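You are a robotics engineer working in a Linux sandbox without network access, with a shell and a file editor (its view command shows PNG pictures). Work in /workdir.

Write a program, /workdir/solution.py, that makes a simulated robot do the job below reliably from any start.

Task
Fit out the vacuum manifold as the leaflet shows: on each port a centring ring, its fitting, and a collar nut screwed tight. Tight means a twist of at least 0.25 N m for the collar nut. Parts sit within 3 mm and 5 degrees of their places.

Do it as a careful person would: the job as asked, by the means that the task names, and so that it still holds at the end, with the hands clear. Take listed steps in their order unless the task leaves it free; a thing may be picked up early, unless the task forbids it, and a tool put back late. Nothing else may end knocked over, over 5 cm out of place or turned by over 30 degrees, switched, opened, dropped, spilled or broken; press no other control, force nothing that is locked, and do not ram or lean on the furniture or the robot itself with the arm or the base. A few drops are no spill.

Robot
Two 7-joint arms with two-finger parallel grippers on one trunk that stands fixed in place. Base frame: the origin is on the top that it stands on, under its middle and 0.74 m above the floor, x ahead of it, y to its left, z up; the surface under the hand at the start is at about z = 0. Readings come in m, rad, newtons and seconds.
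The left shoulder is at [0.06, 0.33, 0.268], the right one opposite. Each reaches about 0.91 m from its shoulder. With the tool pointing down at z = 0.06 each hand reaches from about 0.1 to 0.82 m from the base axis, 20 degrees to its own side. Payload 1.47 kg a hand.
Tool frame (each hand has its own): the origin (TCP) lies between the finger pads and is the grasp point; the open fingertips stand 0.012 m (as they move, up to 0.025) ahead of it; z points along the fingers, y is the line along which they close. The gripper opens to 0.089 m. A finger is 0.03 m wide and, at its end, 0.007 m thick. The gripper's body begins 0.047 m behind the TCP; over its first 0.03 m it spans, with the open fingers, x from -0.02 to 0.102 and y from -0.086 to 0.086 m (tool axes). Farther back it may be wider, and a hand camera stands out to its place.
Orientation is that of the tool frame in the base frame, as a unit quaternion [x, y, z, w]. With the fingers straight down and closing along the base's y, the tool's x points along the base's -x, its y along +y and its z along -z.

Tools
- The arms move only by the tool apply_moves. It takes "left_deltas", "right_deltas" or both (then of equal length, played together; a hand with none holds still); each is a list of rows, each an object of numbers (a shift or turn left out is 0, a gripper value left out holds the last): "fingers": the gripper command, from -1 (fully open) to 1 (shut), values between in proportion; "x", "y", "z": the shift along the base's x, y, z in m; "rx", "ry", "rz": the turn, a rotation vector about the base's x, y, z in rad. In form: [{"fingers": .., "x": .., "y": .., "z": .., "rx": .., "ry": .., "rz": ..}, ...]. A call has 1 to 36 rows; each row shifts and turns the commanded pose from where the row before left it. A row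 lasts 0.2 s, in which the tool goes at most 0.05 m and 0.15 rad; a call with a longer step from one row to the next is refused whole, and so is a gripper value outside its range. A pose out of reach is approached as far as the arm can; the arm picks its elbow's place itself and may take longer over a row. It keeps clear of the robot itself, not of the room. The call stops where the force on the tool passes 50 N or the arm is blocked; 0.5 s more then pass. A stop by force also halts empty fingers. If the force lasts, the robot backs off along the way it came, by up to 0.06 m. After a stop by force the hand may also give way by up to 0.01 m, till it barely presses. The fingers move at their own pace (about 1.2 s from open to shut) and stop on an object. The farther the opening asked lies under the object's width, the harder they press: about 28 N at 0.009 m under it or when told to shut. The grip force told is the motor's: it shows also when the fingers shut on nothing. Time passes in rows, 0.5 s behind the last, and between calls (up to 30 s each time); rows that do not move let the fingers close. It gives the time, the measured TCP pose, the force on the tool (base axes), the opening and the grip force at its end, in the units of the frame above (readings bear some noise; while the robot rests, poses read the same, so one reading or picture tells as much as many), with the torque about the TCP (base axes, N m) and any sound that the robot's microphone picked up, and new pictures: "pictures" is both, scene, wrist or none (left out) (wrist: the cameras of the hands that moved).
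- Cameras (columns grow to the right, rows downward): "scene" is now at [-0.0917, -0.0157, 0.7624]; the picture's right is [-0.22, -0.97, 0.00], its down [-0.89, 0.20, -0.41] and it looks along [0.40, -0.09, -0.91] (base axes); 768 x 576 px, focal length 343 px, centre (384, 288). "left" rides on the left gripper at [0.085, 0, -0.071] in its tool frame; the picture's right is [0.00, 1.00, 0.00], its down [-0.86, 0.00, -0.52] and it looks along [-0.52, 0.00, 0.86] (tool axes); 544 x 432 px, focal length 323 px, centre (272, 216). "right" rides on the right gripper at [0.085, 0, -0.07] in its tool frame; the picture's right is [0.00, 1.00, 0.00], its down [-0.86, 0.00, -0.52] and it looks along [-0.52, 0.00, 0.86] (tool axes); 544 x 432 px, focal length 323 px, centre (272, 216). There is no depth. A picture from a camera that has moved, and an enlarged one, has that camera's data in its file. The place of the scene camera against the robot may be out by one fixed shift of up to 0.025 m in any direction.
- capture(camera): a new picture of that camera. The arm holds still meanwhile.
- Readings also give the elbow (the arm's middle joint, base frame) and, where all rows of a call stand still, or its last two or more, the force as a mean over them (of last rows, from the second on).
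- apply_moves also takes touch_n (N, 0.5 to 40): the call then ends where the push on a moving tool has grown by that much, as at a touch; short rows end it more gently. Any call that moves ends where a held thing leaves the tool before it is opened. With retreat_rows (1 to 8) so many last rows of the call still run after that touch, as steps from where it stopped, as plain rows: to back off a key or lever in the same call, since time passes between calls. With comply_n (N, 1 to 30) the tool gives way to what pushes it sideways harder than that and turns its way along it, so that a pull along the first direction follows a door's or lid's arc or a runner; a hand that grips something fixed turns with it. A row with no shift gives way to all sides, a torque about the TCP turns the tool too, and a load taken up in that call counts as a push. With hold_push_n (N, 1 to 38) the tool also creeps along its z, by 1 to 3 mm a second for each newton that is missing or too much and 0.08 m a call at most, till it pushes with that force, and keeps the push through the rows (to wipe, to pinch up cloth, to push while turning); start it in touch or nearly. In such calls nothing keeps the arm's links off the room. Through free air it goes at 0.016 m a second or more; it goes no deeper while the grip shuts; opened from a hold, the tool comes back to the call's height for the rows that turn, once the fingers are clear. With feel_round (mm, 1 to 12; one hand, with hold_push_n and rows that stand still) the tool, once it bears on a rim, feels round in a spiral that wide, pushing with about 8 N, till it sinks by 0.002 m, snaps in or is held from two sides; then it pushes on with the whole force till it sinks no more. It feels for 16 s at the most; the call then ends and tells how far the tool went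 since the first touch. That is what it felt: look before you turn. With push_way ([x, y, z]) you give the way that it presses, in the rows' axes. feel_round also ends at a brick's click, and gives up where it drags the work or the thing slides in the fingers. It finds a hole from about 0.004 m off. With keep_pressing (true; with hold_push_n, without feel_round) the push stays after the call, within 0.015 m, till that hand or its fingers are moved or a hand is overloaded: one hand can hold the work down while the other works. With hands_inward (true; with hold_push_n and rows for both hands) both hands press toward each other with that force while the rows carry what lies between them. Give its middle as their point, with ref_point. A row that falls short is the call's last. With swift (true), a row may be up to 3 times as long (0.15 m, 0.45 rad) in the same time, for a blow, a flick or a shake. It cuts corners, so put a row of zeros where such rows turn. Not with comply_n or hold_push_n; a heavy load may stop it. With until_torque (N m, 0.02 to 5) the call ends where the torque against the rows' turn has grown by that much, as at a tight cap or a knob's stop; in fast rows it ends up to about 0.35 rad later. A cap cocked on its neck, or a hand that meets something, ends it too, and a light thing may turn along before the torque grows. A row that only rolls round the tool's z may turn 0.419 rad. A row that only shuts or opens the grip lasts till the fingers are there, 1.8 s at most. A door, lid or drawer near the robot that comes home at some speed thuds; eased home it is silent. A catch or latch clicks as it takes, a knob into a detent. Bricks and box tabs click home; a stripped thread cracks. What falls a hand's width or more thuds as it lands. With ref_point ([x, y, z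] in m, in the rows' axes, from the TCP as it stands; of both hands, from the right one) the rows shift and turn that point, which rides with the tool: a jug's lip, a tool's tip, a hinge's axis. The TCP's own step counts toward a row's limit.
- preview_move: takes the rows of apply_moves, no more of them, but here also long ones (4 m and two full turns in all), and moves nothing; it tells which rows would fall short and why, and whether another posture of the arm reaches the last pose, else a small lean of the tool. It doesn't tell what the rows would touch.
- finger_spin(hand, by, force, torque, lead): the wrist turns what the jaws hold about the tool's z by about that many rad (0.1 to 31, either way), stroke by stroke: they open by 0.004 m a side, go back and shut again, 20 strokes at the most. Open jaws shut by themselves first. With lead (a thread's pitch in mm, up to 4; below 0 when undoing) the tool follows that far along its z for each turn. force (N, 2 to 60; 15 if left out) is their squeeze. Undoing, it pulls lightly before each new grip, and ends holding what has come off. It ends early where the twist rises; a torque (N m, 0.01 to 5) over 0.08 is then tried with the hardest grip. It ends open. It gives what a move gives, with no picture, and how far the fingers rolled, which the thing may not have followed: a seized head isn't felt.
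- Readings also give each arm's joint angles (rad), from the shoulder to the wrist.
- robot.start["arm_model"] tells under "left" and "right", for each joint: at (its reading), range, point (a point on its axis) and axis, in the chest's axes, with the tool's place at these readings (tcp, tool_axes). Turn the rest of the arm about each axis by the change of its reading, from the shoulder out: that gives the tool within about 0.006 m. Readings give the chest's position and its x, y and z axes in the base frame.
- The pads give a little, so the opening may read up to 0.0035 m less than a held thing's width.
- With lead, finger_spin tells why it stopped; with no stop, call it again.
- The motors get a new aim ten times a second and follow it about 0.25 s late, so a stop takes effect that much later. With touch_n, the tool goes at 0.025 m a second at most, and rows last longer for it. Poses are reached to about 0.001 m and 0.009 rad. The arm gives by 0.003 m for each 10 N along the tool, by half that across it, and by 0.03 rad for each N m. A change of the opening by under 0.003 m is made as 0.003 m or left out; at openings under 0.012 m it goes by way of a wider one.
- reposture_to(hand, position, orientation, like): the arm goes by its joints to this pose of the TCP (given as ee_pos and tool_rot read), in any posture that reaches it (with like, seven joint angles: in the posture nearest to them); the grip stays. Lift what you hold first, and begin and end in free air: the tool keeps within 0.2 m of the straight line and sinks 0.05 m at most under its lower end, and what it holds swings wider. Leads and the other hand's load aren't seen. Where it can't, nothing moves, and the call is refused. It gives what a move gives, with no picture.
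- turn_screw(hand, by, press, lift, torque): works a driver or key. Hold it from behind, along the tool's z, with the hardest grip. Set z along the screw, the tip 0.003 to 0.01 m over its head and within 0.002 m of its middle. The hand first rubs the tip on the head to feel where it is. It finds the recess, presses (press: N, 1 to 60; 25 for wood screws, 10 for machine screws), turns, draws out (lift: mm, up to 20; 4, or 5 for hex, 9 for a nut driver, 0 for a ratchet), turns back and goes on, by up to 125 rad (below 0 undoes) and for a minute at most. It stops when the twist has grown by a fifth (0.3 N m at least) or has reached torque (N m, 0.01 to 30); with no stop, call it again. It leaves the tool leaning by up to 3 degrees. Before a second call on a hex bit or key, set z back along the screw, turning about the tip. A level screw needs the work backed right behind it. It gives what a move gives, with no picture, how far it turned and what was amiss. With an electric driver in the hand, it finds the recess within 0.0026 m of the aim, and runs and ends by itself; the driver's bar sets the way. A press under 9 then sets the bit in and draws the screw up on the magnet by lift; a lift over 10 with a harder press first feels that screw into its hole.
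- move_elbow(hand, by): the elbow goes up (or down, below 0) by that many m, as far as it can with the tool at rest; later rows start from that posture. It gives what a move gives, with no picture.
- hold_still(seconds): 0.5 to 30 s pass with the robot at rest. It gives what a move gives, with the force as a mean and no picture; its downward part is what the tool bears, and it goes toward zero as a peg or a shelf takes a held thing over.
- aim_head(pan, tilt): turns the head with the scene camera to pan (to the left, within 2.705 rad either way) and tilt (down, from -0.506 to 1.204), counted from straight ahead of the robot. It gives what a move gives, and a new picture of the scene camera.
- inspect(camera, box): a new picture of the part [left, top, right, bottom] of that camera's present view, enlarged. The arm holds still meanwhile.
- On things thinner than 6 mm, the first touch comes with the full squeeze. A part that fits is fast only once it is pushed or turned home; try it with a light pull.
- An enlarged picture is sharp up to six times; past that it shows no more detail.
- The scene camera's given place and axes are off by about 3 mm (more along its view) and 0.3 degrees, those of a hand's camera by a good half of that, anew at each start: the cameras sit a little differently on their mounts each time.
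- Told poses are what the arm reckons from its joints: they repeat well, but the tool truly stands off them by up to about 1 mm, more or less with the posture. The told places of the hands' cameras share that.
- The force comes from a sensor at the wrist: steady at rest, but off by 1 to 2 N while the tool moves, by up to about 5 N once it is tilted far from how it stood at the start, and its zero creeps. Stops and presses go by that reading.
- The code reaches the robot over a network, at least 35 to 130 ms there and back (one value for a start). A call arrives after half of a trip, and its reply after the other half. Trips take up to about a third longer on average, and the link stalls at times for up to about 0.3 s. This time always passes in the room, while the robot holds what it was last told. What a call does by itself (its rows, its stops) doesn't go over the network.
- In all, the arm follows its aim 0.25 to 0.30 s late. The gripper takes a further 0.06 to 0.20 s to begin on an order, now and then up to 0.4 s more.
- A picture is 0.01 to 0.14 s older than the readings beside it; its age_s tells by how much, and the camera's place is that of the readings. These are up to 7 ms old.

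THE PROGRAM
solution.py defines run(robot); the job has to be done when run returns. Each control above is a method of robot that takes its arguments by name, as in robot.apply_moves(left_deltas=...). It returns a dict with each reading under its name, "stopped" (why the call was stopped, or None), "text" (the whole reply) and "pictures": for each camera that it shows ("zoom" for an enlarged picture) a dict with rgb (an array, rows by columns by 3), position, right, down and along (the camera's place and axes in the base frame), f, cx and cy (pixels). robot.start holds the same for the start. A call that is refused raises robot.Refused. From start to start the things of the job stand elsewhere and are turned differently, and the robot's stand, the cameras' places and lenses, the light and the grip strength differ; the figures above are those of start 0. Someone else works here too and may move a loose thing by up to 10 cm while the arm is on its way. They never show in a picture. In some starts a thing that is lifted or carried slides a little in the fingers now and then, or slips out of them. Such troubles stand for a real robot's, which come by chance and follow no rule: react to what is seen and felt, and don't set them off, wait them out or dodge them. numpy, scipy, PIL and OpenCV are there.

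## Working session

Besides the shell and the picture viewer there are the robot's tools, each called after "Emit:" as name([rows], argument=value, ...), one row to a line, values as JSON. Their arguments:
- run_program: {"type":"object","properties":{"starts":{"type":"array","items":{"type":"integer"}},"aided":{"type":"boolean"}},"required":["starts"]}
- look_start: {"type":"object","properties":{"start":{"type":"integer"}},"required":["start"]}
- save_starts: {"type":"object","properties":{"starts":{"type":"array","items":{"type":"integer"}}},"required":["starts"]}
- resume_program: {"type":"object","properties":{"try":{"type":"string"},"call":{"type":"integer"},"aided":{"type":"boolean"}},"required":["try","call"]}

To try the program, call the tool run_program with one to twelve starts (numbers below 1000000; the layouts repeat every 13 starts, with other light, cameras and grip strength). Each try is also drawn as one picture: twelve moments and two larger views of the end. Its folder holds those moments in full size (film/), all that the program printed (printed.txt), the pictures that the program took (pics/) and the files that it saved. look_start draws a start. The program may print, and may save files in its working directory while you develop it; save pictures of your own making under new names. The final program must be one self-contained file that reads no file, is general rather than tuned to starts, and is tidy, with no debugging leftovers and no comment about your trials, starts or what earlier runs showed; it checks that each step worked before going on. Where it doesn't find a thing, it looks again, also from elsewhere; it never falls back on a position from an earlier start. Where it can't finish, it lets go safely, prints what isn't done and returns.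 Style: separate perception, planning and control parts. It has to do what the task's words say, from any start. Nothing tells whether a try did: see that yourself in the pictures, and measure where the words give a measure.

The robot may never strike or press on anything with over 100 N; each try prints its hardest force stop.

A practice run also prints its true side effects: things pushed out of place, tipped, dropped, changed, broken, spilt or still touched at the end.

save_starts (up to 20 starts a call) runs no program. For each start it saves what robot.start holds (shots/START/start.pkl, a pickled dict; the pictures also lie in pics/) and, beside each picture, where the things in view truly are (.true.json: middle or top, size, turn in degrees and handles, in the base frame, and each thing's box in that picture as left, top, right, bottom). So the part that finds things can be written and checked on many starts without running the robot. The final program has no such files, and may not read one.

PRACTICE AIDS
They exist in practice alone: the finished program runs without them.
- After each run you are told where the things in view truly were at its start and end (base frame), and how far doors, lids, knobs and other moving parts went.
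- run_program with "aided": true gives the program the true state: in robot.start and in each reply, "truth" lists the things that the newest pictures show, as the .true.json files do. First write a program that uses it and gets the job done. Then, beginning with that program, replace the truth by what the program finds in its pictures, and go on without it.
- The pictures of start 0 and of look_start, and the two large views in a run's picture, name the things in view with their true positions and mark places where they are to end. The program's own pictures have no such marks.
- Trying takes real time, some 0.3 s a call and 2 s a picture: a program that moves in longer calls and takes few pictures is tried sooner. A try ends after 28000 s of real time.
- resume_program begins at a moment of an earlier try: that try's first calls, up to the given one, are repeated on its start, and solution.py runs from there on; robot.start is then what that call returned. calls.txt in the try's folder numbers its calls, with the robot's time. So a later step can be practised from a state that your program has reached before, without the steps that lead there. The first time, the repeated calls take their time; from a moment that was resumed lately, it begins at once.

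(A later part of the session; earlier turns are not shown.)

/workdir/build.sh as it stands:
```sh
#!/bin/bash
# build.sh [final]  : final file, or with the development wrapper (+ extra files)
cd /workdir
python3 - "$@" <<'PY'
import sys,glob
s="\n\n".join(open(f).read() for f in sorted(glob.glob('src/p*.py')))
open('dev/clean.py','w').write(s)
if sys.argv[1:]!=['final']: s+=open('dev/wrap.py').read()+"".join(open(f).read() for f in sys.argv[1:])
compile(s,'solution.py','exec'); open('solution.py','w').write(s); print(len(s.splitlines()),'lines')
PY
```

```bash
cd /workdir && cat src/p2_planning.py src/p3_control.py
```

```text
# ======================================================================================
# Planning: where a hand should go, and by which way
# ======================================================================================

DOWN = np.diag([-1.0, 1.0, -1.0])
YAWS = np.linspace(0, 2 * np.pi, 36, endpoint=False)
JAW_PLAY = 0.014  # how much wider than a part the fingers open round it
HOVER = 0.05  # the gap through which the camera sees a port past the held part
WRIST_LENGTH, WRIST_OFFSET = 0.247, 0.076  # from the TCP to the wrist joint, along and across the tool
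UNDERSIDE = np.concatenate([[-Z], leaning(2.3, 6), leaning(np.pi / 2, 6)])


class Reach:
    """One arm's workspace. A stance is a tool pose as seen from the shoulder: azimuth, radius,
    height, two leans and the roll, which is zero when the camera points outward."""

    def __init__(self, shoulder):
        self.shoulder, self.outward = shoulder, np.sign(shoulder[1])

    def pose(self, stance):
        azimuth, radius, height, *lean, roll = stance
        return Pose(level(self.shoulder) + radius * heading(azimuth) + Z * height,
                    turn(Z * azimuth) @ turn((*lean, 0)) @ turn(Z * (np.pi + roll)) @ DOWN)

    def stance(self, pose, roll_near=0.0):
        offset = level(pose.p - self.shoulder)
        attitude = turn(-Z * bearing(offset)) @ pose.R
        lean = swing(-Z, attitude[:, 2])
        roll = roll_near + wrap(bearing(lean.T @ attitude[:, 0]) - roll_near)
        return np.array([bearing(offset), norm(offset), pose.p[2], *rotation_vector(lean)[:2], roll])

    def stretch(self, point, axis=-Z):
        """0 with the elbow at ease, 1 with the arm as folded or as straight as it goes."""
        wrist = point - WRIST_LENGTH * axis - self.shoulder
        span = np.hypot(wrist @ axis, norm(np.cross(wrist, axis)) - WRIST_OFFSET)
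        return np.maximum((0.19 - span) / 0.08, (span - 0.575) / 0.05).clip(0)

    def strain(self, pose):
        """The cost of a pose near the ends of the joints; infinite beyond them."""
        worst = max(self.stretch(pose.p, pose.axis), (abs(self.stance(pose)[5]) - 2.1) / 0.65)
        return 0.5 * worst ** 2 if worst < 1 else np.inf

    def serves(self, part):
        """Whether the arm can work at ease over this part."""
        return self.stretch(part.middle + Z * 0.1) < 0.45

    def limbs(self, pose):
        """Points on the underside of the wrist and the forearm at this tool pose, with the elbow up."""
        cuff = pose.p - np.outer((0.19, WRIST_LENGTH), pose.axis)
        wrist = cuff[1] + WRIST_OFFSET * np.cross(unit(np.cross(pose.axis, self.shoulder - cuff[1])), pose.axis)
        elbow = self.shoulder + 0.35 * level(cuff[1] - self.shoulder) + 0.23 * Z
        forearm = wrist + np.outer((0, 0.25, 0.5), elbow - wrist)
        return np.concatenate([*(cuff[:, None] + 0.05 * UNDERSIDE), *(forearm[:, None] + 0.065 * UNDERSIDE)])

    def resting_place(self, roll):
        return self.pose((self.outward * 0.9, 0.3, 0.36, 0, 0, np.clip(roll, -1.5, 1.5)))


@lru_cache
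def gripper_points(opening):
    """Points all over the gripper, in the tool frame."""
    points = []
    for boxes, spacing in ((finger_boxes(opening), 0.016), (BODY_BOXES, 0.027)):
        for low, high in boxes:
            shares = grid(*[np.linspace(0, 1, int(side / spacing) + 2) for side in abs(high - low)])
            points.append(low + shares[(shares % 1 == 0).any(1)] * (high - low))
    return np.concatenate(points)


class Room:
    """The obstacles at one moment: known solids, and the space that was never seen to be free."""

    def __init__(self, scene, more_blocks=()):
        self.map, self.blocks = scene.map, [*scene.blocks(), *ROBOT_STAND, *more_blocks]
        self.ceiling = ndimage.gaussian_filter(scene.map.ceiling, 1.5)

    def gap(self, points, target=None):
        """How near the points come to a known solid other than the target part and its port."""
        def spared(block):
            return target and block.radius and norm(level(block.middle - target.middle)) < 0.015

        return min(block.distance(points).min() for block in self.blocks if not spared(block))

    def risk(self, points):
        """How deep the points reach into unseen space."""
        return max(0.0, np.max(self.map.at(self.ceiling, points) - points[:, 2]))

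    def hazard(self, reach, pose, hand, wanted_gap, target=None):
        """The cost of what the hand's points and the limbs, which feel no touch, may meet at this pose."""
        hand, limbs = pose @ hand, reach.limbs(pose)
        gap = self.gap(hand, target)
        if limbs[:, 2].min() < 0.16:
            gap = min([gap] + [block.distance(limbs).min() for block in self.blocks if block not in ROBOT_STAND])
        if gap < 0.002 or min(hand[:, 2].min(), limbs[:, 2].min()) < 0.001:
            return np.inf
        crowding = max(0.0, -min(block.distance(hand).min() for block in SHOULDERS))
        return 3 * max(0.0, 1 - gap / wanted_gap) ** 2 + 15 * crowding + 25 * self.risk(hand) + 40 * self.risk(limbs)

    def elbow_room(self):
        """For each cell of the map, how far off the nearest thing is."""
        free = ndimage.distance_transform_edt(self.map.ceiling < 0.01) * self.map.CELL
        cells = self.map.cells
        return np.min([free] + [block.distance(cells + Z * block.pose.p[2]) for block in self.blocks], 0)


@dataclass(eq=False)
class Goal:
    """A pose for an arm's tool, entered in a straight line from a stand-off, to work on a target."""
    arm: "Arm"
    pose: Pose
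    standoff: Pose
    opening: float
    cost: float = 0.0
    target: Part = None


def ranked(goals, room, shunned, tries=24, dearest=np.inf):
    """The feasible goals, best first; those like a shunned pose or an earlier goal come later."""
    places, attitudes = np.array([goal.pose.p for goal in goals]), np.array([goal.pose.R for goal in goals])

    def resemblance(pose):
        return np.exp(-(norm(places - pose.p) / 0.05) ** 2 - 8 * np.sum((attitudes - pose.R) ** 2, (1, 2)))

    def difficulty(goal):
        reach, way = goal.arm.reach, np.linspace(0, goal.standoff.p - goal.pose.p, 4)
        strain = max(reach.strain(goal.pose), reach.strain(goal.standoff))
        if np.isinf(strain):
            return strain
        swept = np.concatenate(gripper_points(goal.opening) + (way @ goal.pose.R)[:, None])
        roll = abs(reach.stance(goal.pose)[5] - goal.arm.stance[5])
        hidden = goal.target and room.gap(np.linspace(goal.pose @ goal.arm.camera.pose.p, goal.target.pose.p, 15), goal.target) < 0.008
        return strain + 0.03 * roll + 0.5 * bool(hidden) + room.hazard(reach, goal.pose, swept, 0.013, goal.target)

    costs = np.array([goal.cost for goal in goals], float) + 2 * sum(resemblance(pose) for pose in shunned)
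    rated = set()
    while tries and costs.min() < dearest:
        best = costs.argmin()
        if best in rated:
            yield goals[best]
            costs += resemblance(goals[best].pose)
            costs[best], tries = np.inf, tries - 1
        else:
            rated.add(best)
            costs[best] += difficulty(goals[best])


def plan_route(reach, start, pose, room, hand, slanted):
    """Poses that lead up, round the shoulder and down to `pose`, as low as is safe; or None.

    The hand rises and sinks on the spot, or, on a slanted route, while it goes.
    """
    end = reach.stance(pose)
    change = end - start
    steps = np.max(abs(change) * ((start[1] + end[1]) / 0.06, 1 / 0.03, 0, 10, 10, 1 / 0.27))
    shares = np.linspace(0, 1, min(int(steps) + 2, 26))
    timings = [shares, ramp(shares, 0, 0.4), ramp(shares, 0.6, 1)]
    best, least = None, np.inf
    for lift, outward, rolling in itertools.product(np.arange(0, 0.3, 0.04), range(3), range(3)):
        height = max(start[2], end[2]) + lift
        cost = 4 * lift + 0.1 * (outward > 0) + 0.1 * (rolling > 0)
        if cost >= least or height > 0.45:
            continue
        progress = np.stack([timings[k] for k in (0, outward, 0, outward, outward, rolling)], 1)
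        cruise = start + progress * change
        cruise[:, 2] = np.interp(shares, (0, 0.5, 0.6, 1), (start[2], height, height, end[2])) if slanted else height
        rise = np.linspace(start, cruise[0], int((cruise[0, 2] - start[2]) / 0.03) + 1)[1:]
        sink = np.linspace(end, cruise[-1], int((cruise[-1, 2] - end[2]) / 0.03) + 1)[1:]
        for stance in (*cruise[1:-1], *rise, *sink):
            tool = reach.pose(stance)
            cost += room.hazard(reach, tool, hand, 0.025) + 20 * max(0, reach.stretch(tool.p, tool.axis) - 0.9)
            if cost >= least:
                break
        else:
            best, least = [reach.pose(stance) for stance in cruise] + [pose], cost
    return best


def grasps(part, arm, cost=0.0):
    """All ways for the arm to grip the part across its waist, or, for lack of room, higher up and with less play."""
    shape, axis, top = part.shape, part.pose.axis, part.hull[:, 2].max()
    standing = abs(axis[2]) > 0.98
    yaws = YAWS if standing else bearing(axis) + np.array([0, np.pi])
    leans = np.arange(-4, 5) * 0.25 if part.tilt < 0.2 else np.arange(-9, 10) * 0.125
    tip = fingertip(shape.width)
    for yaw, lean in itertools.product(yaws, leans):
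        attitude = turn(Z * yaw) @ DOWN @ turn(Y * lean)
        low_side = -np.sign(attitude[2, 0]) if lean else 0
        point = part.pose @ shape.waist - attitude @ (0.008 * low_side, 0, tip - shape.overlap)
        lowest = point[2] + attitude[2] @ (FINGER_HALF_WIDTH * low_side, 0, tip)
        clear, skew = max(SENSOR.height, top) + 0.015 - lowest, angle_between(axis, -attitude[:, 2])
        for cramped in (0, 1):
            pose = Pose(point + Z * max(0, 0.0025 - lowest, cramped * standing * min(0.008, top - lowest - 0.011)), attitude)
            for retreat in [Z, pose.axis / pose.axis[2]] if lean else [Z]:
                yield Goal(arm, pose, pose.shifted(clear * retreat), shape.width + JAW_PLAY / (1 + cramped),
                           cost + 4 * skew + cramped, part)


def hemmed_in(scene, arms, shunned):
    """The loose parts that a hand can get at now, but hardly once the ports are built up."""
    towers = scene.manifold.towers(finished=True)

    def within_reach(part, blocks):
        return any(ranked([goal for arm in arms for goal in grasps(part, arm)], Room(scene, blocks), shunned, dearest=3))

    return [part for part in scene.loose if min(block.distance(part.middle) for block in towers) < 0.1
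            and not within_reach(part, towers) and within_reach(part, ())]


def holding(load, yaw, spot, tilt=0.0):
    """The tool pose at which the load stands on this spot, with only this much of its tilt left."""
    righting = rotation_vector(swing(load.pose.axis, -Z))
    attitude = turn(Z * yaw) @ DOWN @ turn(righting - tilt * unit(righting))
    return Pose(spot - level(attitude @ load.middle) - Z * np.min(load.hull @ attitude[2]), attitude)


def placings(arm, load, home, below):
    """All ways for the arm to bring a load home on a port, over the part below."""
    rise = below.hull[:, 2].max() + HOVER - home.pose.p[2]
    poses = [holding(load, yaw, home.pose.p) for yaw in YAWS]
    return [Goal(arm, pose, pose.shifted(Z * rise), load.shape.width + JAW_PLAY, target=home) for pose in poses]


def set_downs(arm, room, taker):
    """Ways for the arm to put its load on a free spot, where `taker` can grip it or stand it up."""
    cells, opening, goals = room.map.cells, arm.load.shape.width + JAW_PLAY, []
    merit = (np.minimum(room.elbow_room(), 0.09) - 0.1 * norm(cells - level(arm.tool.p))
             - 0.1 * arm.reach.stretch(cells) - 0.1 * taker.reach.stretch(cells)
             - 0.5 * np.max([0.13 - block.distance(cells + Z * 0.1) for block in ROBOT_STAND], 0).clip(0))
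    for _ in range(5):
        spot = cells.reshape(-1, 3)[merit.argmax()]
        for yaw, tilt in itertools.product(YAWS, (0, 0.2, np.pi / 2)):
            pose = holding(arm.load, yaw, spot, tilt)
            goals.append(Goal(arm, pose, pose.shifted(Z * 0.06), opening, 4 * tilt - 10 * merit.max()))
            if tilt > 1:
                regrip = pose.turned(turn(rotation_vector(swing(Z, (pose @ arm.load.pose).axis)) / 2), spot + Z * 0.05)
                goals[-1].cost += min(5, taker.reach.strain(regrip) + room.hazard(taker.reach, regrip, gripper_points(opening), 0.013))
        merit[norm(cells - spot) < 0.07] = -np.inf
    return goals


def vantages(arm, bench_map, chance, cost):
    """The arm's best places to look from, for a thing that has this chance of being on each cell."""
    cells, chance = bench_map.cells[::2, ::2], chance[::2, ::2] / chance[::2, ::2].sum()
    open_pixels, goals = arm.camera.past_fingers(Pose(np.zeros(3)), FULL_OPENING), []
    for stance in grid(np.arange(-4, 5) * 0.4, (0.25, 0.35, 0.45, 0.55), (0.22, 0.33), [0], [0], np.arange(-2, 3) * 1.1):
        pose = arm.reach.pose(stance)
        camera = replace(arm.camera, pose=pose @ arm.camera.pose)
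        gain = chance[bench_map.in_sight(camera, open_pixels, cells)].sum()
        goals.append(Goal(arm, pose, pose, FULL_OPENING, cost - 0.5 * np.log(gain + 1e-6)))
    return sorted(goals, key=lambda goal: goal.cost)[:150]


def overlooks(arm, point, height, roll):
    """Poses over this point, with a roll as near as may be to the one asked."""
    azimuth, radius = arm.reach.stance(Pose(point, DOWN))[:2]
    for change in np.arange(-4, 5) * 0.2:
        pose = arm.reach.pose((azimuth, radius, height, 0, 0, roll + change))
        yield Goal(arm, pose, pose, FULL_OPENING, abs(change))
# ======================================================================================
# Control: one arm with its gripper and its camera
# ======================================================================================

class Mishap(Exception):
    """A step did not work out; it may be tried again."""


class Arm:
    """Drives one arm. `aim` is the pose last commanded, `load` the held part in the tool frame."""

    def __init__(self, robot, side):
        self.robot, self.side, self.eye, self.load = robot, side, Eye(), None
        start = robot.start
        self.reach = Reach(np.add(start["arm_model"][side]["point"][0], start["chest position"]))
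        self.read(start)
        self.aim = self.tool
        camera = self.eye.view(start["pictures"][side], self.tool, self.opening).camera
        self.camera = replace(camera, pose=self.tool.inverse() @ camera.pose)

    def read(self, reply):
        """Take over a reply's readings; gives what the arm leant on or why it stopped, if it did."""
        def reading(name):
            return np.array(reply[f"{self.side}_{name}"], float)

        self.tool = Pose(reading("ee_pos"), Rotation.from_quat(reading("tool_rot")).as_matrix())
        self.stance = self.reach.stance(self.tool, self.reach.outward * reading("joint angles")[6])
        self.opening, self.squeeze = float(reading("opening")), float(reading("gripper_force"))
        self.elbow, self.force = reading("elbow"), reading("ft_force")
        return next((key for key in reply if "leant on" in key), reply["stopped"] or "")

    @property
    def held(self):
        """The load in the base frame."""
        return Part(self.load.shape, self.tool @ self.load.pose)

    def look(self):
        reply = self.robot.capture(camera=self.side)
        return self.eye.view(reply["pictures"][self.side], self.tool, self.opening)

    def magnify(self, points):
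        """An enlarged view that takes in these points."""
        pixels = self.camera.project(self.tool.inverse() @ points)
        low, high, size = pixels.min(0), pixels.max(0), np.array(self.camera.size[::-1])
        half = size / 2 * np.clip(np.max((1.2 * (high - low) + 24) / size), 1 / 6, 1)
        middle = np.clip((low + high) / 2, half, size - half)
        reply = self.robot.inspect(camera=self.side, box=[round(edge) for edge in (*middle - half, *middle + half)])
        return self.eye.view(reply["pictures"]["zoom"], self.tool, self.opening, enlarged=True)

    def rows(self, poses, pace, turn_pace):
        """The rows that lead from the aim through these poses, each within the two paces."""
        rows = []
        for before, pose in zip([self.aim, *poses], poses):
            shift, spin = pose.p - before.p, rotation_vector(pose.R @ before.R.T)
            count = int(max(norm(shift) / pace, norm(spin) / turn_pace)) + 1
            rows += [dict(zip(("x", "y", "z", "rx", "ry", "rz"), (np.r_[shift, spin] / count).tolist()))] * count
        return rows

    def can_follow(self, poses):
        try:
            reply = self.robot.preview_move(**{f"{self.side}_deltas": self.rows(poses, 1.0, 2.0)})
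        except self.robot.Refused:
            return False
        return "fall short" not in reply["text"]

    def play(self, rows, **options):
        """Run the rows; tells whether a touch that was asked for ended them."""
        for first in range(0, len(rows), 36):
            reply = self.robot.apply_moves(**{f"{self.side}_deltas": rows[first:first + 36]}, **options)
            stopped = self.read(reply)
            if stopped:
                self.aim = self.tool
                if "asked" not in stopped:
                    raise Mishap(stopped)
                return True
        return False

    def move(self, poses, pace=0.048, opening=None, **options):
        """Go through the poses at so many metres a row; tells whether a touch ended the move."""
        fingers = {} if opening is None else self.finger_row(opening)
        if self.play([row | fingers for row in self.rows(poses + poses[-1:], pace, 0.148)], **options):
            return True
        miss, skew = self.tool.p - poses[-1].p, rotation_vector(self.tool.R @ poses[-1].R.T)
        self.aim = Pose(poses[-1].p + miss / 2, turn(skew / 2) @ poses[-1].R)
        if norm(miss) > 0.006 or norm(skew) > 0.06:
            self.aim = self.tool
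            raise Mishap(f"the {self.side} arm fell short of its goal")
        return False

    def settle(self, pose):
        """Edge closer to the pose while the tool stands beside it."""
        for _ in range(6):
            if norm(level(self.tool.p - pose.p)) > 0.0004:
                self.move([pose], pace=0.02)

    def rise_to(self, height, **options):
        return self.move([self.aim.shifted(Z * (height - self.aim.p[2]))], pace=0.02, **options)

    @staticmethod
    def finger_row(opening):
        return {"fingers": float(np.clip(1 - 2 * opening / FULL_OPENING, -1, 1))}

    def set_fingers(self, opening):
        """Drive the fingers to this opening or onto what is in their way; they may lag or overrun."""
        for _ in range(3):
            miss = self.opening - opening
            if miss < -0.002 or (miss > 0.002 and self.squeeze < 10):
                self.play([self.finger_row(opening)])

    def grips(self, shape):
        return self.squeeze > 0.6 and abs(self.opening - shape.width) < 0.007

    def still_holds(self):
        self.read(self.robot.hold_still(seconds=0.5))
        return self.grips(self.load.shape)

    def grip(self, part):
        """Shut the fingers on the part; a rubber ring is only nipped, so that it stays round."""
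        self.set_fingers(RING.width - 0.005 if part.shape is RING else 0)
        if not self.grips(part.shape):
            return False
        pose = self.tool.inverse() @ part.pose
        pose = pose.turned(swing(pose.axis, pose.axis * (1, 0, 1)), pose @ part.shape.waist)
        self.load = Part(part.shape, pose.shifted(-Y * (pose @ part.shape.waist)))
        return True

    def release(self, opening):
        self.load = None
        self.set_fingers(opening)

    def raise_elbow(self):
        """Bring the elbow back over the line from the shoulder to the hand if it has sunk aside."""
        if abs(np.cross(heading(self.stance[0]), self.elbow - self.reach.shoulder)[2]) > 0.06:
            with suppress(self.robot.Refused):
                self.read(self.robot.move_elbow(hand=self.side, by=0.2))
                self.aim = self.tool

    def spin(self, angle, torque):
        """Screw what lies between the fingers; tells whether the twist rose to this torque."""
        reply = self.robot.finger_spin(hand=self.side, by=angle, force=30, torque=torque,
                                       lead=float(np.sign(angle) * THREAD_PITCH * 1000))
        stopped = self.read(reply)
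        self.aim = self.tool
        return "torque asked" in stopped
```

```bash
cd /workdir && cat src/p4_job.py; cat dev/wrap.py
```

```text
# ======================================================================================
# The job: rings, fittings and nuts, in the leaflet's order
# ======================================================================================

TIGHT = 0.45  # N m, with a margin over the 0.25 that is asked for
MOST_STEPS = 120


class Stuck(Exception):
    """The job cannot be finished."""


class NoWay(Mishap):
    """No hand can get to a goal."""


class Job:
    """One arm works at a time, while the other rests out of its way."""

    def __init__(self, robot):
        self.robot, self.scene = robot, Scene()
        self.arms = [Arm(robot, side) for side in ("left", "right")]
        self.arm, self.goal = None, None
        self.resting = set()
        self.shunned = []  # tool poses that were of no use for the part at hand
        self.barred = None  # likewise, an arm
        self.unchecked = set()  # ports on which something may have changed
        self.tightened = set()

    @property
    def manifold(self):
        return self.scene.manifold

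    @property
    def fitters(self):
        """The arms that can work on the manifold, less one that found no way to the port at hand."""
        arms = [arm for arm in self.arms if arm.eye.calibrated]
        return [arm for arm in arms if arm is not self.barred] or arms

    @property
    def fitter(self):
        """The arm that is to work on the manifold next."""
        return self.arm if self.arm in self.fitters else next(iter(self.fitters), None)

    def undone(self):
        if not self.manifold or not self.manifold.names:
            return ["all rings, fittings and nuts"]
        return [f"the {shape.name} on {self.manifold.names[port]}" for port, shape in self.manifold.missing()]

    def work(self):
        for self.arm in self.arms:
            self.look()
        for _ in range(MOST_STEPS):
            try:
                self.step()
            except (Mishap, self.robot.Refused) as mishap:
                print(f"Trying again: {mishap}.")
                if isinstance(mishap, NoWay):
                    self.barred = self.fitter
                elif self.goal:
                    self.shunned.append(self.goal.pose)
                self.back_off()
            if not self.undone():
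                return
        raise Stuck("too many steps went wrong")

    def step(self):
        """Do the one thing that comes next, as things now stand."""
        if not self.manifold:
            self.find_manifold()
        elif not self.manifold.names or not self.fitters:
            self.study_manifold()
        elif self.arm.load:
            self.deliver(*self.manifold.missing()[0])
        elif self.unchecked:
            self.check(min(self.unchecked))
        elif strays := [part for part in self.scene.loose if self.manifold.port_under(part) is not None]:
            self.clear_up(strays[0])
        elif awkward := hemmed_in(self.scene, self.arms, self.shunned):
            self.pick_up(awkward[:1])
        else:
            self.fetch(self.manifold.missing()[0][1])

    # ---- getting about

    def travel(self, arm, pose, opening=None, onward=()):
        """Take the arm to the pose, if there is a clear way there and on through `onward`."""
        room = Room(self.scene)
        hand = gripper_points(max(arm.opening, opening or 0))
        if arm.load:
            hand = np.concatenate([hand, arm.load.hull])
        arm.raise_elbow()
        routes = (plan_route(arm.reach, arm.stance, pose, room, hand, slanted) for slanted in (False, True))
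        route = next((route for route in routes if route and arm.can_follow([*route, *onward])), None)
        if not route:
            return False
        self.resting.discard(arm)
        for blind, leg in itertools.groupby(route, lambda tool: room.risk(np.r_[tool @ hand, arm.reach.limbs(tool)]) > 0.02):
            if arm.move(list(leg), opening=opening, **{"touch_n": 8} if blind else {}):
                raise Mishap("the hand met something on its way")
        return True

    def rest(self, arm):
        if arm not in self.resting and self.travel(arm, arm.reach.resting_place(arm.stance[5])):
            self.resting.add(arm)

    def approach(self, goals):
        """Go to the stand-off of the best goal that can be reached; gives that goal."""
        refused = []
        for goal in ranked(list(goals), Room(self.scene), self.shunned):
            for other in self.arms:
                if other is not goal.arm:
                    self.rest(other)
            self.arm, self.goal = goal.arm, goal
            if self.travel(goal.arm, goal.standoff, None if goal.arm.load else goal.opening, [goal.pose]):
                return goal
            refused.append(goal.pose)
        self.shunned += refused
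        raise NoWay("there is no clear way for the hand")

    def back_off(self):
        """After a mishap, lift the hand clear and put down its load, if that is still held."""
        arm = self.arm
        with suppress(Mishap, self.robot.Refused):
            self.check_load()
            if arm.load and self.on_thread(arm.held):
                arm.release(NUT.width + JAW_PLAY)
            lowest = (arm.held.hull if arm.load else arm.tool @ gripper_points(arm.opening))[:, 2].min()
            tops = [block.hull[:, 2].max() for block in self.scene.blocks() if norm(level(block.middle - arm.tool.p)) < 0.06]
            if (lack := max([SENSOR.height, *tops]) + 0.01 - lowest) > 0:
                arm.rise_to(arm.tool.p[2] + lack, touch_n=10)
            self.look()
            if arm.load:
                self.set_down()
        self.check_load()

    # ---- looking

    def look(self):
        view = self.arm.look().without([self.arm.held.hull] if self.arm.load else [])
        self.scene.observe(view, self.arm.magnify)
        return view

    def look_around(self, point, spread):
        """Look from where most of the unsearched bench round this point shows."""
        bench_map = self.scene.map
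        chance = bench_map.unsearched * np.exp(-(norm(bench_map.cells - level(point)) / spread) ** 2)
        goals = [goal for arm in self.arms for goal in vantages(arm, bench_map, chance, 0.2 * (arm is not self.arm))]
        self.shunned.append(self.approach(goals).pose)
        self.look()

    def find_manifold(self):
        ahead = 0.35 * heading(self.robot.start["head pan, tilt"][0])
        for spread in np.linspace(0.12, 0.5, 16):
            self.look_around(next((port.middle for port in self.scene.ports if port.merit > CERTAIN), ahead), spread)
            if self.manifold:
                return
        raise Stuck("the manifold is nowhere to be seen")

    def study_manifold(self):
        arms = [arm for arm in self.arms if all(arm.reach.serves(self.manifold.home(port, PORT)) for port in PORTS)]
        if not arms:
            raise Stuck("the manifold is out of reach")
        for arm in arms[::-1]:
            self.study_ports(arm)

    def study_ports(self, arm):
        """See the ports from all round, to read their labels and to calibrate the arm's camera."""
        manifold, sightings = self.manifold, []
        for height, roll in ((0.2, 2.1), (0.27, 0.7), (0.17, -0.7), (0.23, -2.1)):
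            with suppress(NoWay):
                self.shunned.append(self.approach(overlooks(arm, manifold.pose.p, height, roll)).pose)
                view = self.look()
                manifold.read_labels(view)
                for port in PORTS:
                    seen = manifold.match(view, port, PORT)
                    if seen.merit > PLAUSIBLE and view.shows(seen.hull).all():
                        mark = manifold.pose.inverse() @ manifold.home(port, PORT).middle
                        sightings.append((view.camera.pose, mark, seen.middle))
        if len(sightings) > 2 * len(PORTS):
            manifold.pose = arm.eye.calibrate(sightings, manifold.pose)

    def find(self, shape):
        """The loose parts of this shape, after a search for as many as should be about."""
        scene, count = self.scene, sum(wanted is shape for _, wanted in self.manifold.missing())
        for look in itertools.count():
            if len(scene.parts(shape)) >= count:
                scene.astray.pop(shape, None)
            if len(scene.parts(shape)) >= (count if look < 8 else 1):
                return scene.parts(shape)
            if look == 12:
                scene.lose(self.manifold.home(1, shape))
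            if look == 30:
                raise Stuck(f"no {shape.name} is to be seen")
            if shape in scene.astray:
                self.look_around(scene.astray[shape], 0.1 + 0.02 * look)
            else:
                self.look_around(self.manifold.pose.p, 0.3 + 0.02 * look)

    def confirm(self, part, view):
        """Measure the part anew, as it may have been moved since it was last seen."""
        seen = best_match(view, part.shape, [part.pose])
        if seen.merit < PLAUSIBLE:
            self.lose(part)
            raise Mishap(f"the {part.shape.name} is no longer where it was")
        part.pose = seen.pose

    def lose(self, part):
        """Have the part looked for, also on the ports if it was up near them."""
        self.scene.lose(part)
        if part.middle[2] > PORT_TOP and norm(level(part.middle - self.manifold.pose.p)) < 0.25:
            self.unchecked |= set(PORTS) - self.tightened

    def check_load(self):
        """Give up the load as lost if it can be neither felt nor seen between the fingers."""
        arm = self.arm
        if arm.load and not arm.still_holds() and find_held(arm.look(), arm.tool, arm.load, arm.opening).support < 0.7:
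            self.lose(arm.held)
            arm.load = None

    def check(self, port):
        """See what lies on top on the port, and whether it is home."""
        arm, manifold = self.fitter, self.manifold
        layers = manifold.layers(port)
        homes = [manifold.home(port, shape) for shape in layers[:len(manifold.stacks[port]) + 1]]
        for roll in (None, arm.stance[5], -1.5, 0.0, 1.5):
            if roll is not None:
                self.approach(overlooks(arm, homes[0].middle, 0.21, roll))
            elif norm(level(arm.tool.p - homes[0].middle)) > 0.02 or arm.tool.p[2] < homes[-1].middle[2] + 0.06:
                continue
            seen = manifold.uppermost(arm.magnify(np.concatenate([home.hull for home in homes])), port)
            if seen.merit > CERTAIN:
                break
        else:
            raise Stuck(f"what lies on {manifold.names[port]} cannot be made out")
        layer = layers.index(seen.shape)
        for gone in manifold.stack(port)[layer + 1:]:
            self.scene.lose(gone)
        self.scene.loose = [part for part in self.scene.loose if manifold.port_under(part) != port]
        seated = norm(seen.middle - homes[layer].middle) < 0.004 and seen.tilt < 0.04
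        if seated and (seen.shape is not NUT or port in self.tightened):
            manifold.stacks[port] = layers[:layer + 1]
            self.shunned, self.barred = [], None
        else:
            manifold.stacks[port] = layers[:layer]
            self.scene.loose.append(seen)
        self.unchecked.discard(port)

    # ---- handling

    def fetch(self, shape):
        """Pick up a part of this shape, or else the one that stands in the fingers' way."""
        parts = self.find(shape)
        try:
            self.pick_up(parts)
        except NoWay:
            gaps = {other: min(norm(other.middle - part.middle) for part in parts)
                    for other in self.scene.loose if other not in parts}
            if min(gaps.values(), default=1) > 0.08:
                raise Stuck(f"no hand can get at the {shape.name}") from None
            self.pick_up([min(gaps, key=gaps.get)])

    def pick_up(self, parts):
        """Pick up the handiest of these like parts, with an arm that can fit it if that can be done."""
        shape, planned = parts[0].shape, {part: part.middle for part in parts}
        goal = self.approach(goal for arm in self.arms for part in parts for goal in grasps(
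            part, arm, (arm not in self.fitters) + 0.15 * (arm is not self.arm) + 0.2 * norm(part.middle - arm.tool.p)))
        arm, part = goal.arm, goal.target
        self.confirm(part, self.look())
        grasp, standoff = (pose.shifted(part.middle - planned[part]) for pose in (goal.pose, goal.standoff))
        if Room(self.scene).gap(grasp @ gripper_points(goal.opening), part) < 0.001:
            raise Mishap("something is in the fingers' way")
        arm.move([standoff], pace=0.02)
        arm.set_fingers(goal.opening)
        try:
            if arm.move([grasp], touch_n=5):
                raise Mishap("the hand met something on its way down")
            if not self.scene.hides(part, arm.tool @ arm.camera.pose.p):
                self.confirm(part, arm.look())
            if not arm.grip(part):
                arm.release(goal.opening)
                raise Mishap(f"the fingers did not get hold of the {shape.name}")
            if self.on_thread(part) and arm.rise_to(grasp.p[2] + 0.01, touch_n=15):
                arm.release(goal.opening)
                raise Mishap("the thread still holds the nut")
            self.scene.forget(part)
        finally:
            arm.move([standoff], pace=0.02)

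    def deliver(self, port, shape):
        """Put the load on the port if it is wanted there and well held, or else down on the bench."""
        load = self.arm.load
        if self.arm is self.fitter and load.shape is shape and angle_between(load.pose.axis, -Z) < 0.15:
            self.put_on(port)
        else:
            self.set_down()

    def set_down(self):
        """Put the load on a free spot of the bench, to be gripped afresh."""
        arm = self.arm
        goal = self.approach(set_downs(arm, Room(self.scene), self.fitter))
        if not arm.move([goal.pose.shifted(Z * 0.006)], touch_n=4):
            arm.move([goal.pose.shifted(-Z * 0.001)], pace=0.0015, touch_n=3)
        self.lose(arm.held)
        arm.release(goal.opening)
        arm.move([goal.standoff], pace=0.02)
        self.look()

    def put_on(self, port):
        """Lower the load onto the port and let go of it there."""
        arm, shape = self.arm, self.arm.load.shape
        home, below = self.manifold.home(port, shape), self.manifold.stack(port)[-1]
        hover = self.approach(placings(arm, arm.load, home, below)).standoff
        self.unchecked.add(port)
        for _ in range(3):
            if self.lower_onto(self.line_up(port, below)):
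                arm.release(shape.width + JAW_PLAY)
                arm.rise_to(hover.p[2])
                return
            if arm.rise_to(hover.p[2], touch_n=8):
                break
        raise Mishap(f"the {shape.name} would not go down on its seat")

    def line_up(self, port, below):
        """Measure the load and the part that it goes on in one picture.

        Gives that part, moved to where the port's axis most likely is, for it has some play.
        """
        arm = self.arm
        view = arm.magnify(np.concatenate([arm.held.hull, below.hull]))
        load = find_held(view, arm.tool, arm.load, arm.opening)
        if load.support < 0.5 or not arm.grips(load.shape):
            raise Mishap(f"the {load.shape.name} is not properly between the fingers")
        arm.load = load
        if angle_between(load.pose.axis, -Z) > 0.2:
            raise Mishap(f"the {load.shape.name} has swung round between the fingers")
        view = view.without([arm.held.hull])
        seen = self.manifold.match(view, port, below.shape)
        if seen.merit < PLAUSIBLE or match_freely(view, seen).tilt > 0.07:
            raise Mishap(f"the {below.shape.name} does not sit as it should")
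        return replace(seen, pose=seen.pose.shifted(0.4 * (below.middle - seen.middle)))

    def lower_onto(self, below):
        """Lower the load by touch until it all but rests on the part below; tells whether it got there."""
        arm, shape = self.arm, self.arm.load.shape
        attitude = swing(arm.held.pose.axis, Z) @ arm.tool.R

        def with_foot_at(height):
            return Pose(level(below.middle) + Z * height - attitude @ arm.load.pose.p, attitude)

        def sinks_to(height, **options):
            if arm.move([with_foot_at(height)], touch_n=3, **options):
                return False
            arm.settle(with_foot_at(height))
            return True

        if not sinks_to(below.hull[:, 2].max() + 0.004):
            return False
        if shape is NUT:
            if sinks_to(PORT_TOP + 0.003):
                arm.move([with_foot_at(SEAT[NUT] + THREAD_LENGTH)], pace=0.001, touch_n=3)
            return self.on_thread(arm.held)
        sinks_to(SEAT[shape] + 0.001, pace=0.001)
        return arm.held.pose.p[2] < SEAT[shape] + 0.0028

    def on_thread(self, part):
        """Whether the part is a nut that is so far down on a port that the thread may hold it."""
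        return part.shape is NUT and self.manifold.port_under(part) is not None and part.pose.p[2] < PORT_TOP + 0.015

    def clear_up(self, part):
        """Deal with a part that lies on a port and is not home: screw it down or take it off again."""
        port = self.manifold.port_under(part)
        offset = part.middle - self.manifold.home(port, part.shape).middle
        if port in self.tightened:
            self.turn_nut(port, part, -1)
            self.scene.forget(part)
            self.pick_up([Part(NUT, self.manifold.home(port, NUT).pose.shifted(Z * THREAD_LENGTH))])
            self.set_down()
        elif part.shape is NUT and norm(level(offset)) < 0.004 and offset[2] < THREAD_LENGTH + 0.005 and part.tilt < 0.06:
            self.turn_nut(port, part, 1)
        else:
            self.pick_up([part])

    def turn_nut(self, port, nut, sense):
        """Screw the nut on this port down until it is tight, or, with sense -1, off its thread."""
        arm = self.fitter
        gripped = Part(NUT, Pose(Z * (fingertip(NUT.width) - NUT.overlap) + NUT.waist, DOWN))
        home = self.manifold.home(port, NUT)
        home.pose = home.pose.shifted(Z * np.clip((nut.middle - home.middle)[2], 0, THREAD_LENGTH))
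        goal = self.approach(placings(arm, gripped, home, self.manifold.stack(port)[-1]))
        self.unchecked.add(port)
        try:
            if arm.move([goal.pose], touch_n=5):
                raise Mishap("the hand met something on its way down")
            arm.settle(goal.pose)
            self.tightened.discard(port)
            if sense < 0:
                arm.spin(-25.0, 2 * TIGHT)
                arm.release(NUT.width + JAW_PLAY)
            elif any(arm.spin(25.0, TIGHT) for _ in range(3)):
                self.tightened.add(port)
        finally:
            arm.rise_to(goal.standoff.p[2])

    def finish(self):
        """Put down what is still held, and take both hands clear."""
        for arm in sorted(self.arms, key=lambda arm: arm is not self.arm):
            with suppress(Mishap, self.robot.Refused):
                if arm.load:
                    self.set_down()
                self.rest(arm)


def run(robot):
    job = Job(robot)
    try:
        job.work()
    except (Stuck, Mishap, robot.Refused) as reason:
        print(f"Stopped: {reason}.")
    finally:
        job.finish()
        print(f"Not done: {', '.join(job.undone())}." if job.undone() else "The manifold is fitted out.")


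# ---------------- development wrapper (not part of the final file)
import pickle, time, traceback
_LOG = []; _T = [0.0]; _TRUTH = {}; _TXT = []
import builtins
def print(*a):
    s = " ".join(map(str, a)); _TXT.append(s)
    if not s.startswith(("[", " ")): builtins.print(s[:110] if "Traceback" not in s else s[-900:])
def _mm(v): return np.round(np.asarray(v) * 1000, 1).tolist()
def _fmt(a):
    if isinstance(a, Part): return f"<{a.shape.name.split()[-1]} {_mm(a.pose.p)} ax{np.round(a.pose.axis, 3).tolist()} l{a.likeness:.2f} s{a.support:.2f}>"
    if isinstance(a, Shape): return a.name.split()[-1]
    if isinstance(a, Arm): return a.side
    if isinstance(a, Goal): return f"<goal {a.arm.side} {_mm(a.pose.p)} st{np.round(a.arm.reach.stance(a.pose), 2).tolist()} c{a.cost:.2f}>"
    if isinstance(a, Pose): return f"<pose {_mm(a.p)}>"
    if isinstance(a, (bool, np.bool_, int, str)) or a is None: return str(a)
    if isinstance(a, float): return f"{a:.4f}"
    if isinstance(a, (list, tuple)) and len(a) < 5: return "[" + ",".join(map(_fmt, a)) + "]"
    return "."
def _trace(owner, name, before=False, extra=None):
    f = globals().get(name) if owner is None else getattr(owner, name, None)
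    if f is None: return
    def g(*a, **k):
        args = " ".join(s for s in map(_fmt, a) if s != ".")
        if before: print(f"[{_T[0]:.0f} #{len(_LOG)}] > {name} {args}")
        t = time.process_time(); r = f(*a, **k); t = time.process_time() - t
        if not before: print(f"[{_T[0]:.0f} #{len(_LOG)}]    {name} {args} -> {_fmt(r)} {extra(*a) if extra else ''}" + (f" cpu{t:.1f}" if t > 2 else ""))
        return r
    if owner is None: globals()[name] = g
    else: setattr(owner, name, g)
def _st(arm): return f"tcp{_mm(arm.tool.p)} F{arm.force.tolist()} op{arm.opening} sq{arm.squeeze}" + (f" held{_fmt(arm.held)}" if arm.load else "")
for _n in ("pick_up", "set_down", "put_on", "turn_nut", "study_ports", "back_off", "finish", "lose"): _trace(Job, _n, True)
_trace(Job, "approach"); _trace(Job, "line_up"); _trace(Job, "lower_onto", extra=lambda j, *a: _st(j.arm))
_trace(Job, "confirm")
_trace(Arm, "grip", extra=lambda a, *b: _st(a)); _trace(Arm, "spin", extra=lambda a, *b: _st(a))
_trace(None, "find_held"); _trace(Manifold, "uppermost", extra=lambda m, v, p: f"home{_mm(m.home(p, PORT).middle[:2])}")
_trace(Eye, "calibrate", extra=lambda e, s, f: f"n{len(s)} {_mm(e.correction.p)} {_mm(rotation_vector(e.correction.R))}")
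_SEEN = set()
def _news(job, *a):
    now = set(job.scene.loose); s = " ".join(["+" + _fmt(p) for p in now - _SEEN] + ["-" + _fmt(p.shape) for p in _SEEN - now])
    _SEEN.clear(); _SEEN.update(now); return s
_trace(Job, "look", extra=_news)
class _Proxy:
    def __init__(s, robot): s._r = robot; s.Refused = robot.Refused; s.start = {k: v for k, v in robot.start.items() if k != "truth"}
    def __getattr__(s, name):
        def call(**k):
            try: r = getattr(s._r, name)(**k)
            except s.Refused as e:
                print("   REFUSED", name, e); _LOG.append((name, k, str(e))); raise
            keep = dict(r)
            if r.get("pictures"): keep["pictures"] = {c: {**p, "rgb": cv2.imencode(".png", p["rgb"])[1]} for c, p in r["pictures"].items()}
            if name != "preview_move": keep["text"] = r["text"][-400:]
            _LOG.append((name, k, keep)); _T[0] = r.get("time_s", _T[0])
            if r.get("stopped") and "as was asked" not in r["stopped"]: print(f"[{_T[0]:.0f} #{len(_LOG)}]    STOP", name, r["stopped"])
            for key in r:
                if "sound" in key or "heard" in key or key in ("fingers rolled", "strokes"): print(f"[{_T[0]:.0f} #{len(_LOG)}]      {key}: {r[key]}")
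            if name == "preview_move" and "every row" not in r["text"]: print("      PREVIEW", r["text"][:230].replace("\n", " "))
            return {a: b for a, b in r.items() if a != "truth"}
        return call
_run = run
def run(robot):
    proxy = _Proxy(robot); t = time.time()
    if len(proxy.start.get("pictures") or {}) < 2: proxy.start["pictures"] = {c: robot.capture(camera=c)["pictures"][c] for c in ("left", "right")}
    try: _run(proxy)
    except Exception: print(traceback.format_exc())
    finally:
        print(f"sim {_T[0]} real {time.time() - t:.0f} cpu {time.process_time():.0f} calls {len(_LOG)} pics {sum(n in ('capture', 'inspect') for n, _, _ in _LOG)}")
        pickle.dump((proxy.start, _LOG), open("log.pkl", "wb")); open("trace.txt", "w").write("\n".join(_TXT))
```

```bash
cd /workdir && bash build.sh && cat dev/lg.py dev/keys.py dev/errs.py dev/drops.py dev/h1.py; df -h . | tail -1; du -sh runs
```

```text
1796 lines
import sys,json,pickle,time,glob
sys.path.insert(0,'/workdir/dev'); from clean import *; import clean as S
def load(run):
    f=glob.glob(f'/workdir/runs/{int(run):03d}_*/log.pkl')[0]
    return pickle.load(open(f,'rb'))
def state(L,n):
    for k in range(n-1,-1,-1):
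        if isinstance(L[k][2],dict) and 'left_ee_pos' in L[k][2]: return L[k][2]
    return START[0]
START=[None]
def toolof(st,c): return Pose(np.array(st[c+'_ee_pos']),Rotation.from_quat(st[c+'_tool_rot']).as_matrix())
def pic(L,n):
    name,k,r=L[n-1]; p=dict(next(iter(r['pictures'].values()))); p['rgb']=cv2.imdecode(p['rgb'],1); return p
def getview(L,n,corr=None):
    """view of call number n (1-based); gives view, tool, opening"""
    name,k,r=L[n-1]; c=k['camera']; st=state(L,n); eye=Eye()
    if corr is not None: eye.correction=Pose(np.array(corr[:3])/1000,turn(np.array(corr[3:])/1000))
    for j in range(n,0,-1):
        if L[j-1][0]=='capture' and L[j-1][1]['camera']==c:
            b=bench_colour(pic(L,j)['rgb'])
            if b is not None: eye.bench=b; break
    return eye.view(pic(L,n),toolof(st,c),st[c+'_opening'],True),toolof(st,c),st[c+'_opening']
def draw(v,parts=(),txt='',gamma=.7,mask=True):
    im=(255*(v.rgb/255.)**gamma); 
    if mask: im[~v.open]=im[~v.open]*0.75+(0,20,0)
    im=im.astype(np.uint8)
    for part,col in zip(parts,[(255,0,0),(0,255,0),(0,255,255),(255,0,255)]*5):
        for q in traced(v,part.shape,part.pose)[1]: cv2.circle(im,(int(round(q[0])),int(round(q[1]))),1 if v.camera.f>500 else 0,col,-1)
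    cv2.putText(im,txt,(2,14),0,0.5,(255,255,0)); return im
def tile(ims,cols,out='/workdir/view/a.png',s=1):
    ims=[cv2.resize(i,None,fx=s,fy=s,interpolation=cv2.INTER_AREA) for i in ims]
    h=max(i.shape[0] for i in ims); w=max(i.shape[1] for i in ims); rows=-(-len(ims)//cols)
    M=np.zeros((rows*h,cols*w,3),np.uint8)
    for k,i in enumerate(ims): M[k//cols*h:k//cols*h+i.shape[0],k%cols*w:k%cols*w+i.shape[1]]=i
    cv2.imwrite(out,M[...,::-1])
def truth(L,n,name=None,near=None,r=0.05):
    return [(t['name'],t['centre'],t['tilt']) for t in L[n-1][2].get('truth',[]) if (name is None or name in t['name']) and (near is None or norm(level(np.array(t['centre'])-near))<r)]
def mm(v): return np.round(np.asarray(v)*1000,1).tolist()
def fmt(a): return f"<{a.shape.name.split()[-1]} {mm(a.pose.p)} ax{np.round(a.pose.axis, 3).tolist()} l{a.likeness:.2f} s{a.support:.2f}>"
import re
def load(run,start=None):
    d=glob.glob(f'/workdir/runs/{int(run):03d}_start{"*" if start is None else start}')[0]
    st,L=pickle.load(open(d+'/log.pkl','rb')); txt=open((glob.glob(d+'/trace.txt')+[d+'/printed.txt'])[0]).read(); CORR.clear(); side=None; START[0]=st
    for l in txt.splitlines():
        if '> study_ports' in l: side=l.split()[-1]
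        if ' calibrate ' in l: CORR[side]=[float(x) for x in re.findall(r'-?\d+\.\d+',re.split(r' n\d+ ',l)[1])][:6]
    return st,L,txt
CORR={}
_gv=getview
def getview(L,n): return _gv(L,n,CORR.get(L[n-1][1]['camera']))
def lines(txt,key): return [(int(re.search(r'#(\d+)',l).group(1)),l) for l in txt.splitlines() if key in l and '#' in l]
SH={s.name.split()[-1]:s for s in (*LOOSE_SHAPES,PORT)}
def parts_in(l): return [Part(SH[m[0]],Pose(np.array(eval(m[1]))/1000,swing(Z,unit(np.array(eval(m[2])))))) for m in re.findall(r'<(\w+) (\[[^\]]*\]) ax(\[[^\]]*\])',l)]
def show(L,a,b,side):
    for n in range(a,b+1):
        name,k,r=L[n-1]
        if name=='preview_move': continue
        rows=k.get(side+'_deltas',[])
        print(n,name,len(rows),mm([sum(x.get(c,0) for x in rows) for c in 'xyz']),{a:b for a,b in k.items() if 'deltas' not in a and a!='box'},r.get('time_s'),r.get(side+'_ee_pos'),r.get(side+'_ft_force'),r.get(side+'_opening'),(r['stopped'] or '')[:75],[(t['name'][-6:],t['centre'],t['tilt']) for t in r.get('truth',[]) if t['centre'][2]>0.07 and t['name'] in [s.name for s in LOOSE_SHAPES] and norm(level(np.array(t['centre'])-state(L,n)[side+'_ee_pos']))<0.03])
import sys,glob,pickle,re,collections
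K=collections.defaultdict(collections.Counter)
for f in sorted(sum((glob.glob(f'/workdir/runs/{int(r):03d}_*/log.pkl') for r in sys.argv[1:]),[]) or glob.glob('/workdir/runs/*/log.pkl')):
    L=pickle.load(open(f,'rb')); L=L[1] if len(L)==2 else []
    for name,k,r in L:
        if isinstance(r,dict) and name!='preview_move':
            for key in r:
                if not key.startswith(('left_','right_','chest','head','time_s','text','truth','pictures')) and key!='stopped' and 'joints allow' not in key: K[re.sub(r'left|right','X',re.sub(r'[-\d.]+','N',key+': '+str(r[key])))[:130]][f.split('/')[-2].replace('_start',':').lstrip('0')]+=1
for k,v in K.items(): print(k,sum(v.values()),list(v)[-5:])
exec(open('/workdir/dev/lg.py').read())
rows={}
for d in sorted(sum((glob.glob(f'/workdir/runs/{int(r):03d}_start*') for r in sys.argv[1:]),[])):
    run,s=d.split('/')[-1].split('_start'); st,L,txt=load(run,s)
    seated=[np.array(t['centre']) for n in range(len(L)) if isinstance(L[n][2],dict) for t in L[n][2].get('truth',[]) if t['name']=='collar nut' and abs(t['centre'][2]-0.080)<0.0015 and t['tilt']==0]
    lu=lines(txt,' line_up '); lo=lines(txt,' lower_onto '); fh=dict(lines(txt,' find_held '))
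    out=[]
    for n,l in lo:
        if '-> True' not in l: continue
        k,ll=max((k,ll) for k,ll in lu if k<n); home,seen=parts_in(ll); load_=parts_in(fh[k])[-1]
        side=L[k-1][1]['camera']; tool=toolof(state(L,n-1),side)
        port=[p for p in seated if norm(level(p-home.pose.p))<0.006]
        if not port: continue
        port=port[-1]
        tr=truth(L,n-1,load_.shape.name,tool.p,0.01)
        if not tr: continue
        t=np.array(max(tr,key=lambda t:t[1][2])[1]); held=tool@load_.middle
        tb=truth(L,k,seen.shape.name,tool.p,0.01); tb=np.array(min(tb,key=lambda t:t[1][2])[1]) if tb else port
        R=tool.R
        e_rel=((t-tb)-(held-seen.middle))@R; e_home=((t-port)-(held-home.middle))@R; off=(tb-port)@R; wander=(held-seen.middle)@R
        rows.setdefault('fit' if load_.shape in (PLUG,SENSOR,NOZZLE) else load_.shape.name,[]).append(np.r_[e_rel[:2],e_home[:2],off[:2],wander[:2],((seen.middle-home.middle)@R)[:2]]*1000)
        out.append(f"{side[0]}{load_.shape.name.split()[-1][:3]}({e_rel[0]*1000:+.1f},{e_rel[1]*1000:+.1f})")
    print(run,s,' '.join(out))
np.set_printoptions(precision=2,suppress=True,linewidth=200)
print('cols: e_rel xy | e_home xy | below-port xy | wander xy | seen-home xy')
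for k,v in rows.items(): v=np.array(v); print(k,len(v),'mean',v.mean(0),'\n      sd',v.std(0))
exec(open('/workdir/dev/lg.py').read())
names=[s.name for s in LOOSE_SHAPES]
for d in sorted(sum((glob.glob(f'/workdir/runs/{int(r):03d}_start*') for r in sys.argv[1:]),[])):
    run,s=d.split('/')[-1].split('_start'); st,L,txt=load(run,s)
    grips=lines(txt,'   grip ')
    for n,l in lines(txt,'left the tool'):
        g,gl=[x for x in grips if x[0]<=n][-1]; side=gl.split()[3]; r=L[n-1][2]; p=parts_in(gl)[0]
        rows=L[n-1][1][side+'_deltas']; k=int(re.search(r'row (\d+)',l).group(1))
        got=[(x[0],x[1]) for x in lines(txt,'+<'+p.shape.name.split()[-1]) if x[0]>n][:1]
        print(run,s,side,p.shape.name,'#',n,'dt %.1f'%(r['time_s']-L[g-1][2]['time_s']),'row',k,'/',len(rows),mm([rows[max(k-2,0)].get(c,0) for c in 'xyz']),'tcp',r[side+'_ee_pos'],'->',[(t[1],t[2]) for t in truth(L,n+2,p.shape.name,np.array(r[side+'_ee_pos']),0.15)],'found',[(a,fmt([q for q in parts_in(b) if q.shape is p.shape][0])[:-13]) for a,b in got])
    for n,l in lines(txt,'find_held'):
        a,b=parts_in(l)[:2]
        if (norm(a.middle-b.middle)>0.0016 or angle_between(a.pose.axis,b.pose.axis)>0.02) and float(l.split(' s')[-1][:4])>0.55: print('   slide',run,s,n,l[l.index('> <')+2:].replace('l1.00 ','')[:150])

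def _state(arm):
    return {t['name'][-3:]:t for t in _LOG[-1][2].get("truth",[]) if norm(level(np.array(t["centre"])-arm.tool.p))<0.03}
def _settle(arm,pose):
    out=[]
    for _ in range(6):
        arm.move([pose], pace=0.02); out.append(round(float(norm(level(arm.tool.p - pose.p)))*1000,1))
        if out[-1] < 0.33: break
    return out
def _run(robot):
    arm=Arm(robot,"right"); rng=np.random.default_rng(2)
    axis=Pose(np.array([0.2602,-0.1080,0.1099]),arm.tool.R)
    for k in range(60):
        way=heading(rng.uniform(0,6.28)); off=way*rng.uniform(0.0007,0.0014); pace=(0.001,0.006)[k%2]
        arm.move([axis.shifted(way*0.0022)]); it=_settle(arm,axis.shifted(off-Z*0.001)); a=_state(arm); at=_mm(arm.tool.p-axis.p)[:2]
        try: r=arm.move([axis.shifted(off-Z*0.007)],pace=pace,touch_n=3)
        except Mishap as e: r="FORCE"
        dz=_mm(arm.tool.p-axis.p)[2]; c=_state(arm).get('nut'); dz=(dz,c and c['centre'][2],c and c['tilt'])
        arm.release(0.06); arm.move([axis.shifted(-Z*0.007)])
        b=_state(arm)
        ch=[(n,_mm(np.subtract(b[n]['centre'],a[n]['centre'])),b[n]['yaw']-a[n]['yaw'],b[n]['tilt']) for n in a if n in b]
        print(" ",k,pace,f"{norm(np.array(at)):.1f}",int(r is True) if r!="FORCE" else r,dz,str(ch).replace(".0","").replace(", ",",").replace("'",""),it)
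        if 'sor' not in b or b['sor']['tilt']>2 or abs(b['sor']['centre'][2]-0.108)>0.0015: break
        arm.play([arm.finger_row(0)]); back=Pose(arm.aim.p,turn(Z*0.15)@arm.aim.R)
        with suppress(Mishap): arm.move([back,back.shifted(Z*0.007),axis],pace=0.002)
/dev/vda        252G  3.9G   78G   5% /
2.3G	runs
```

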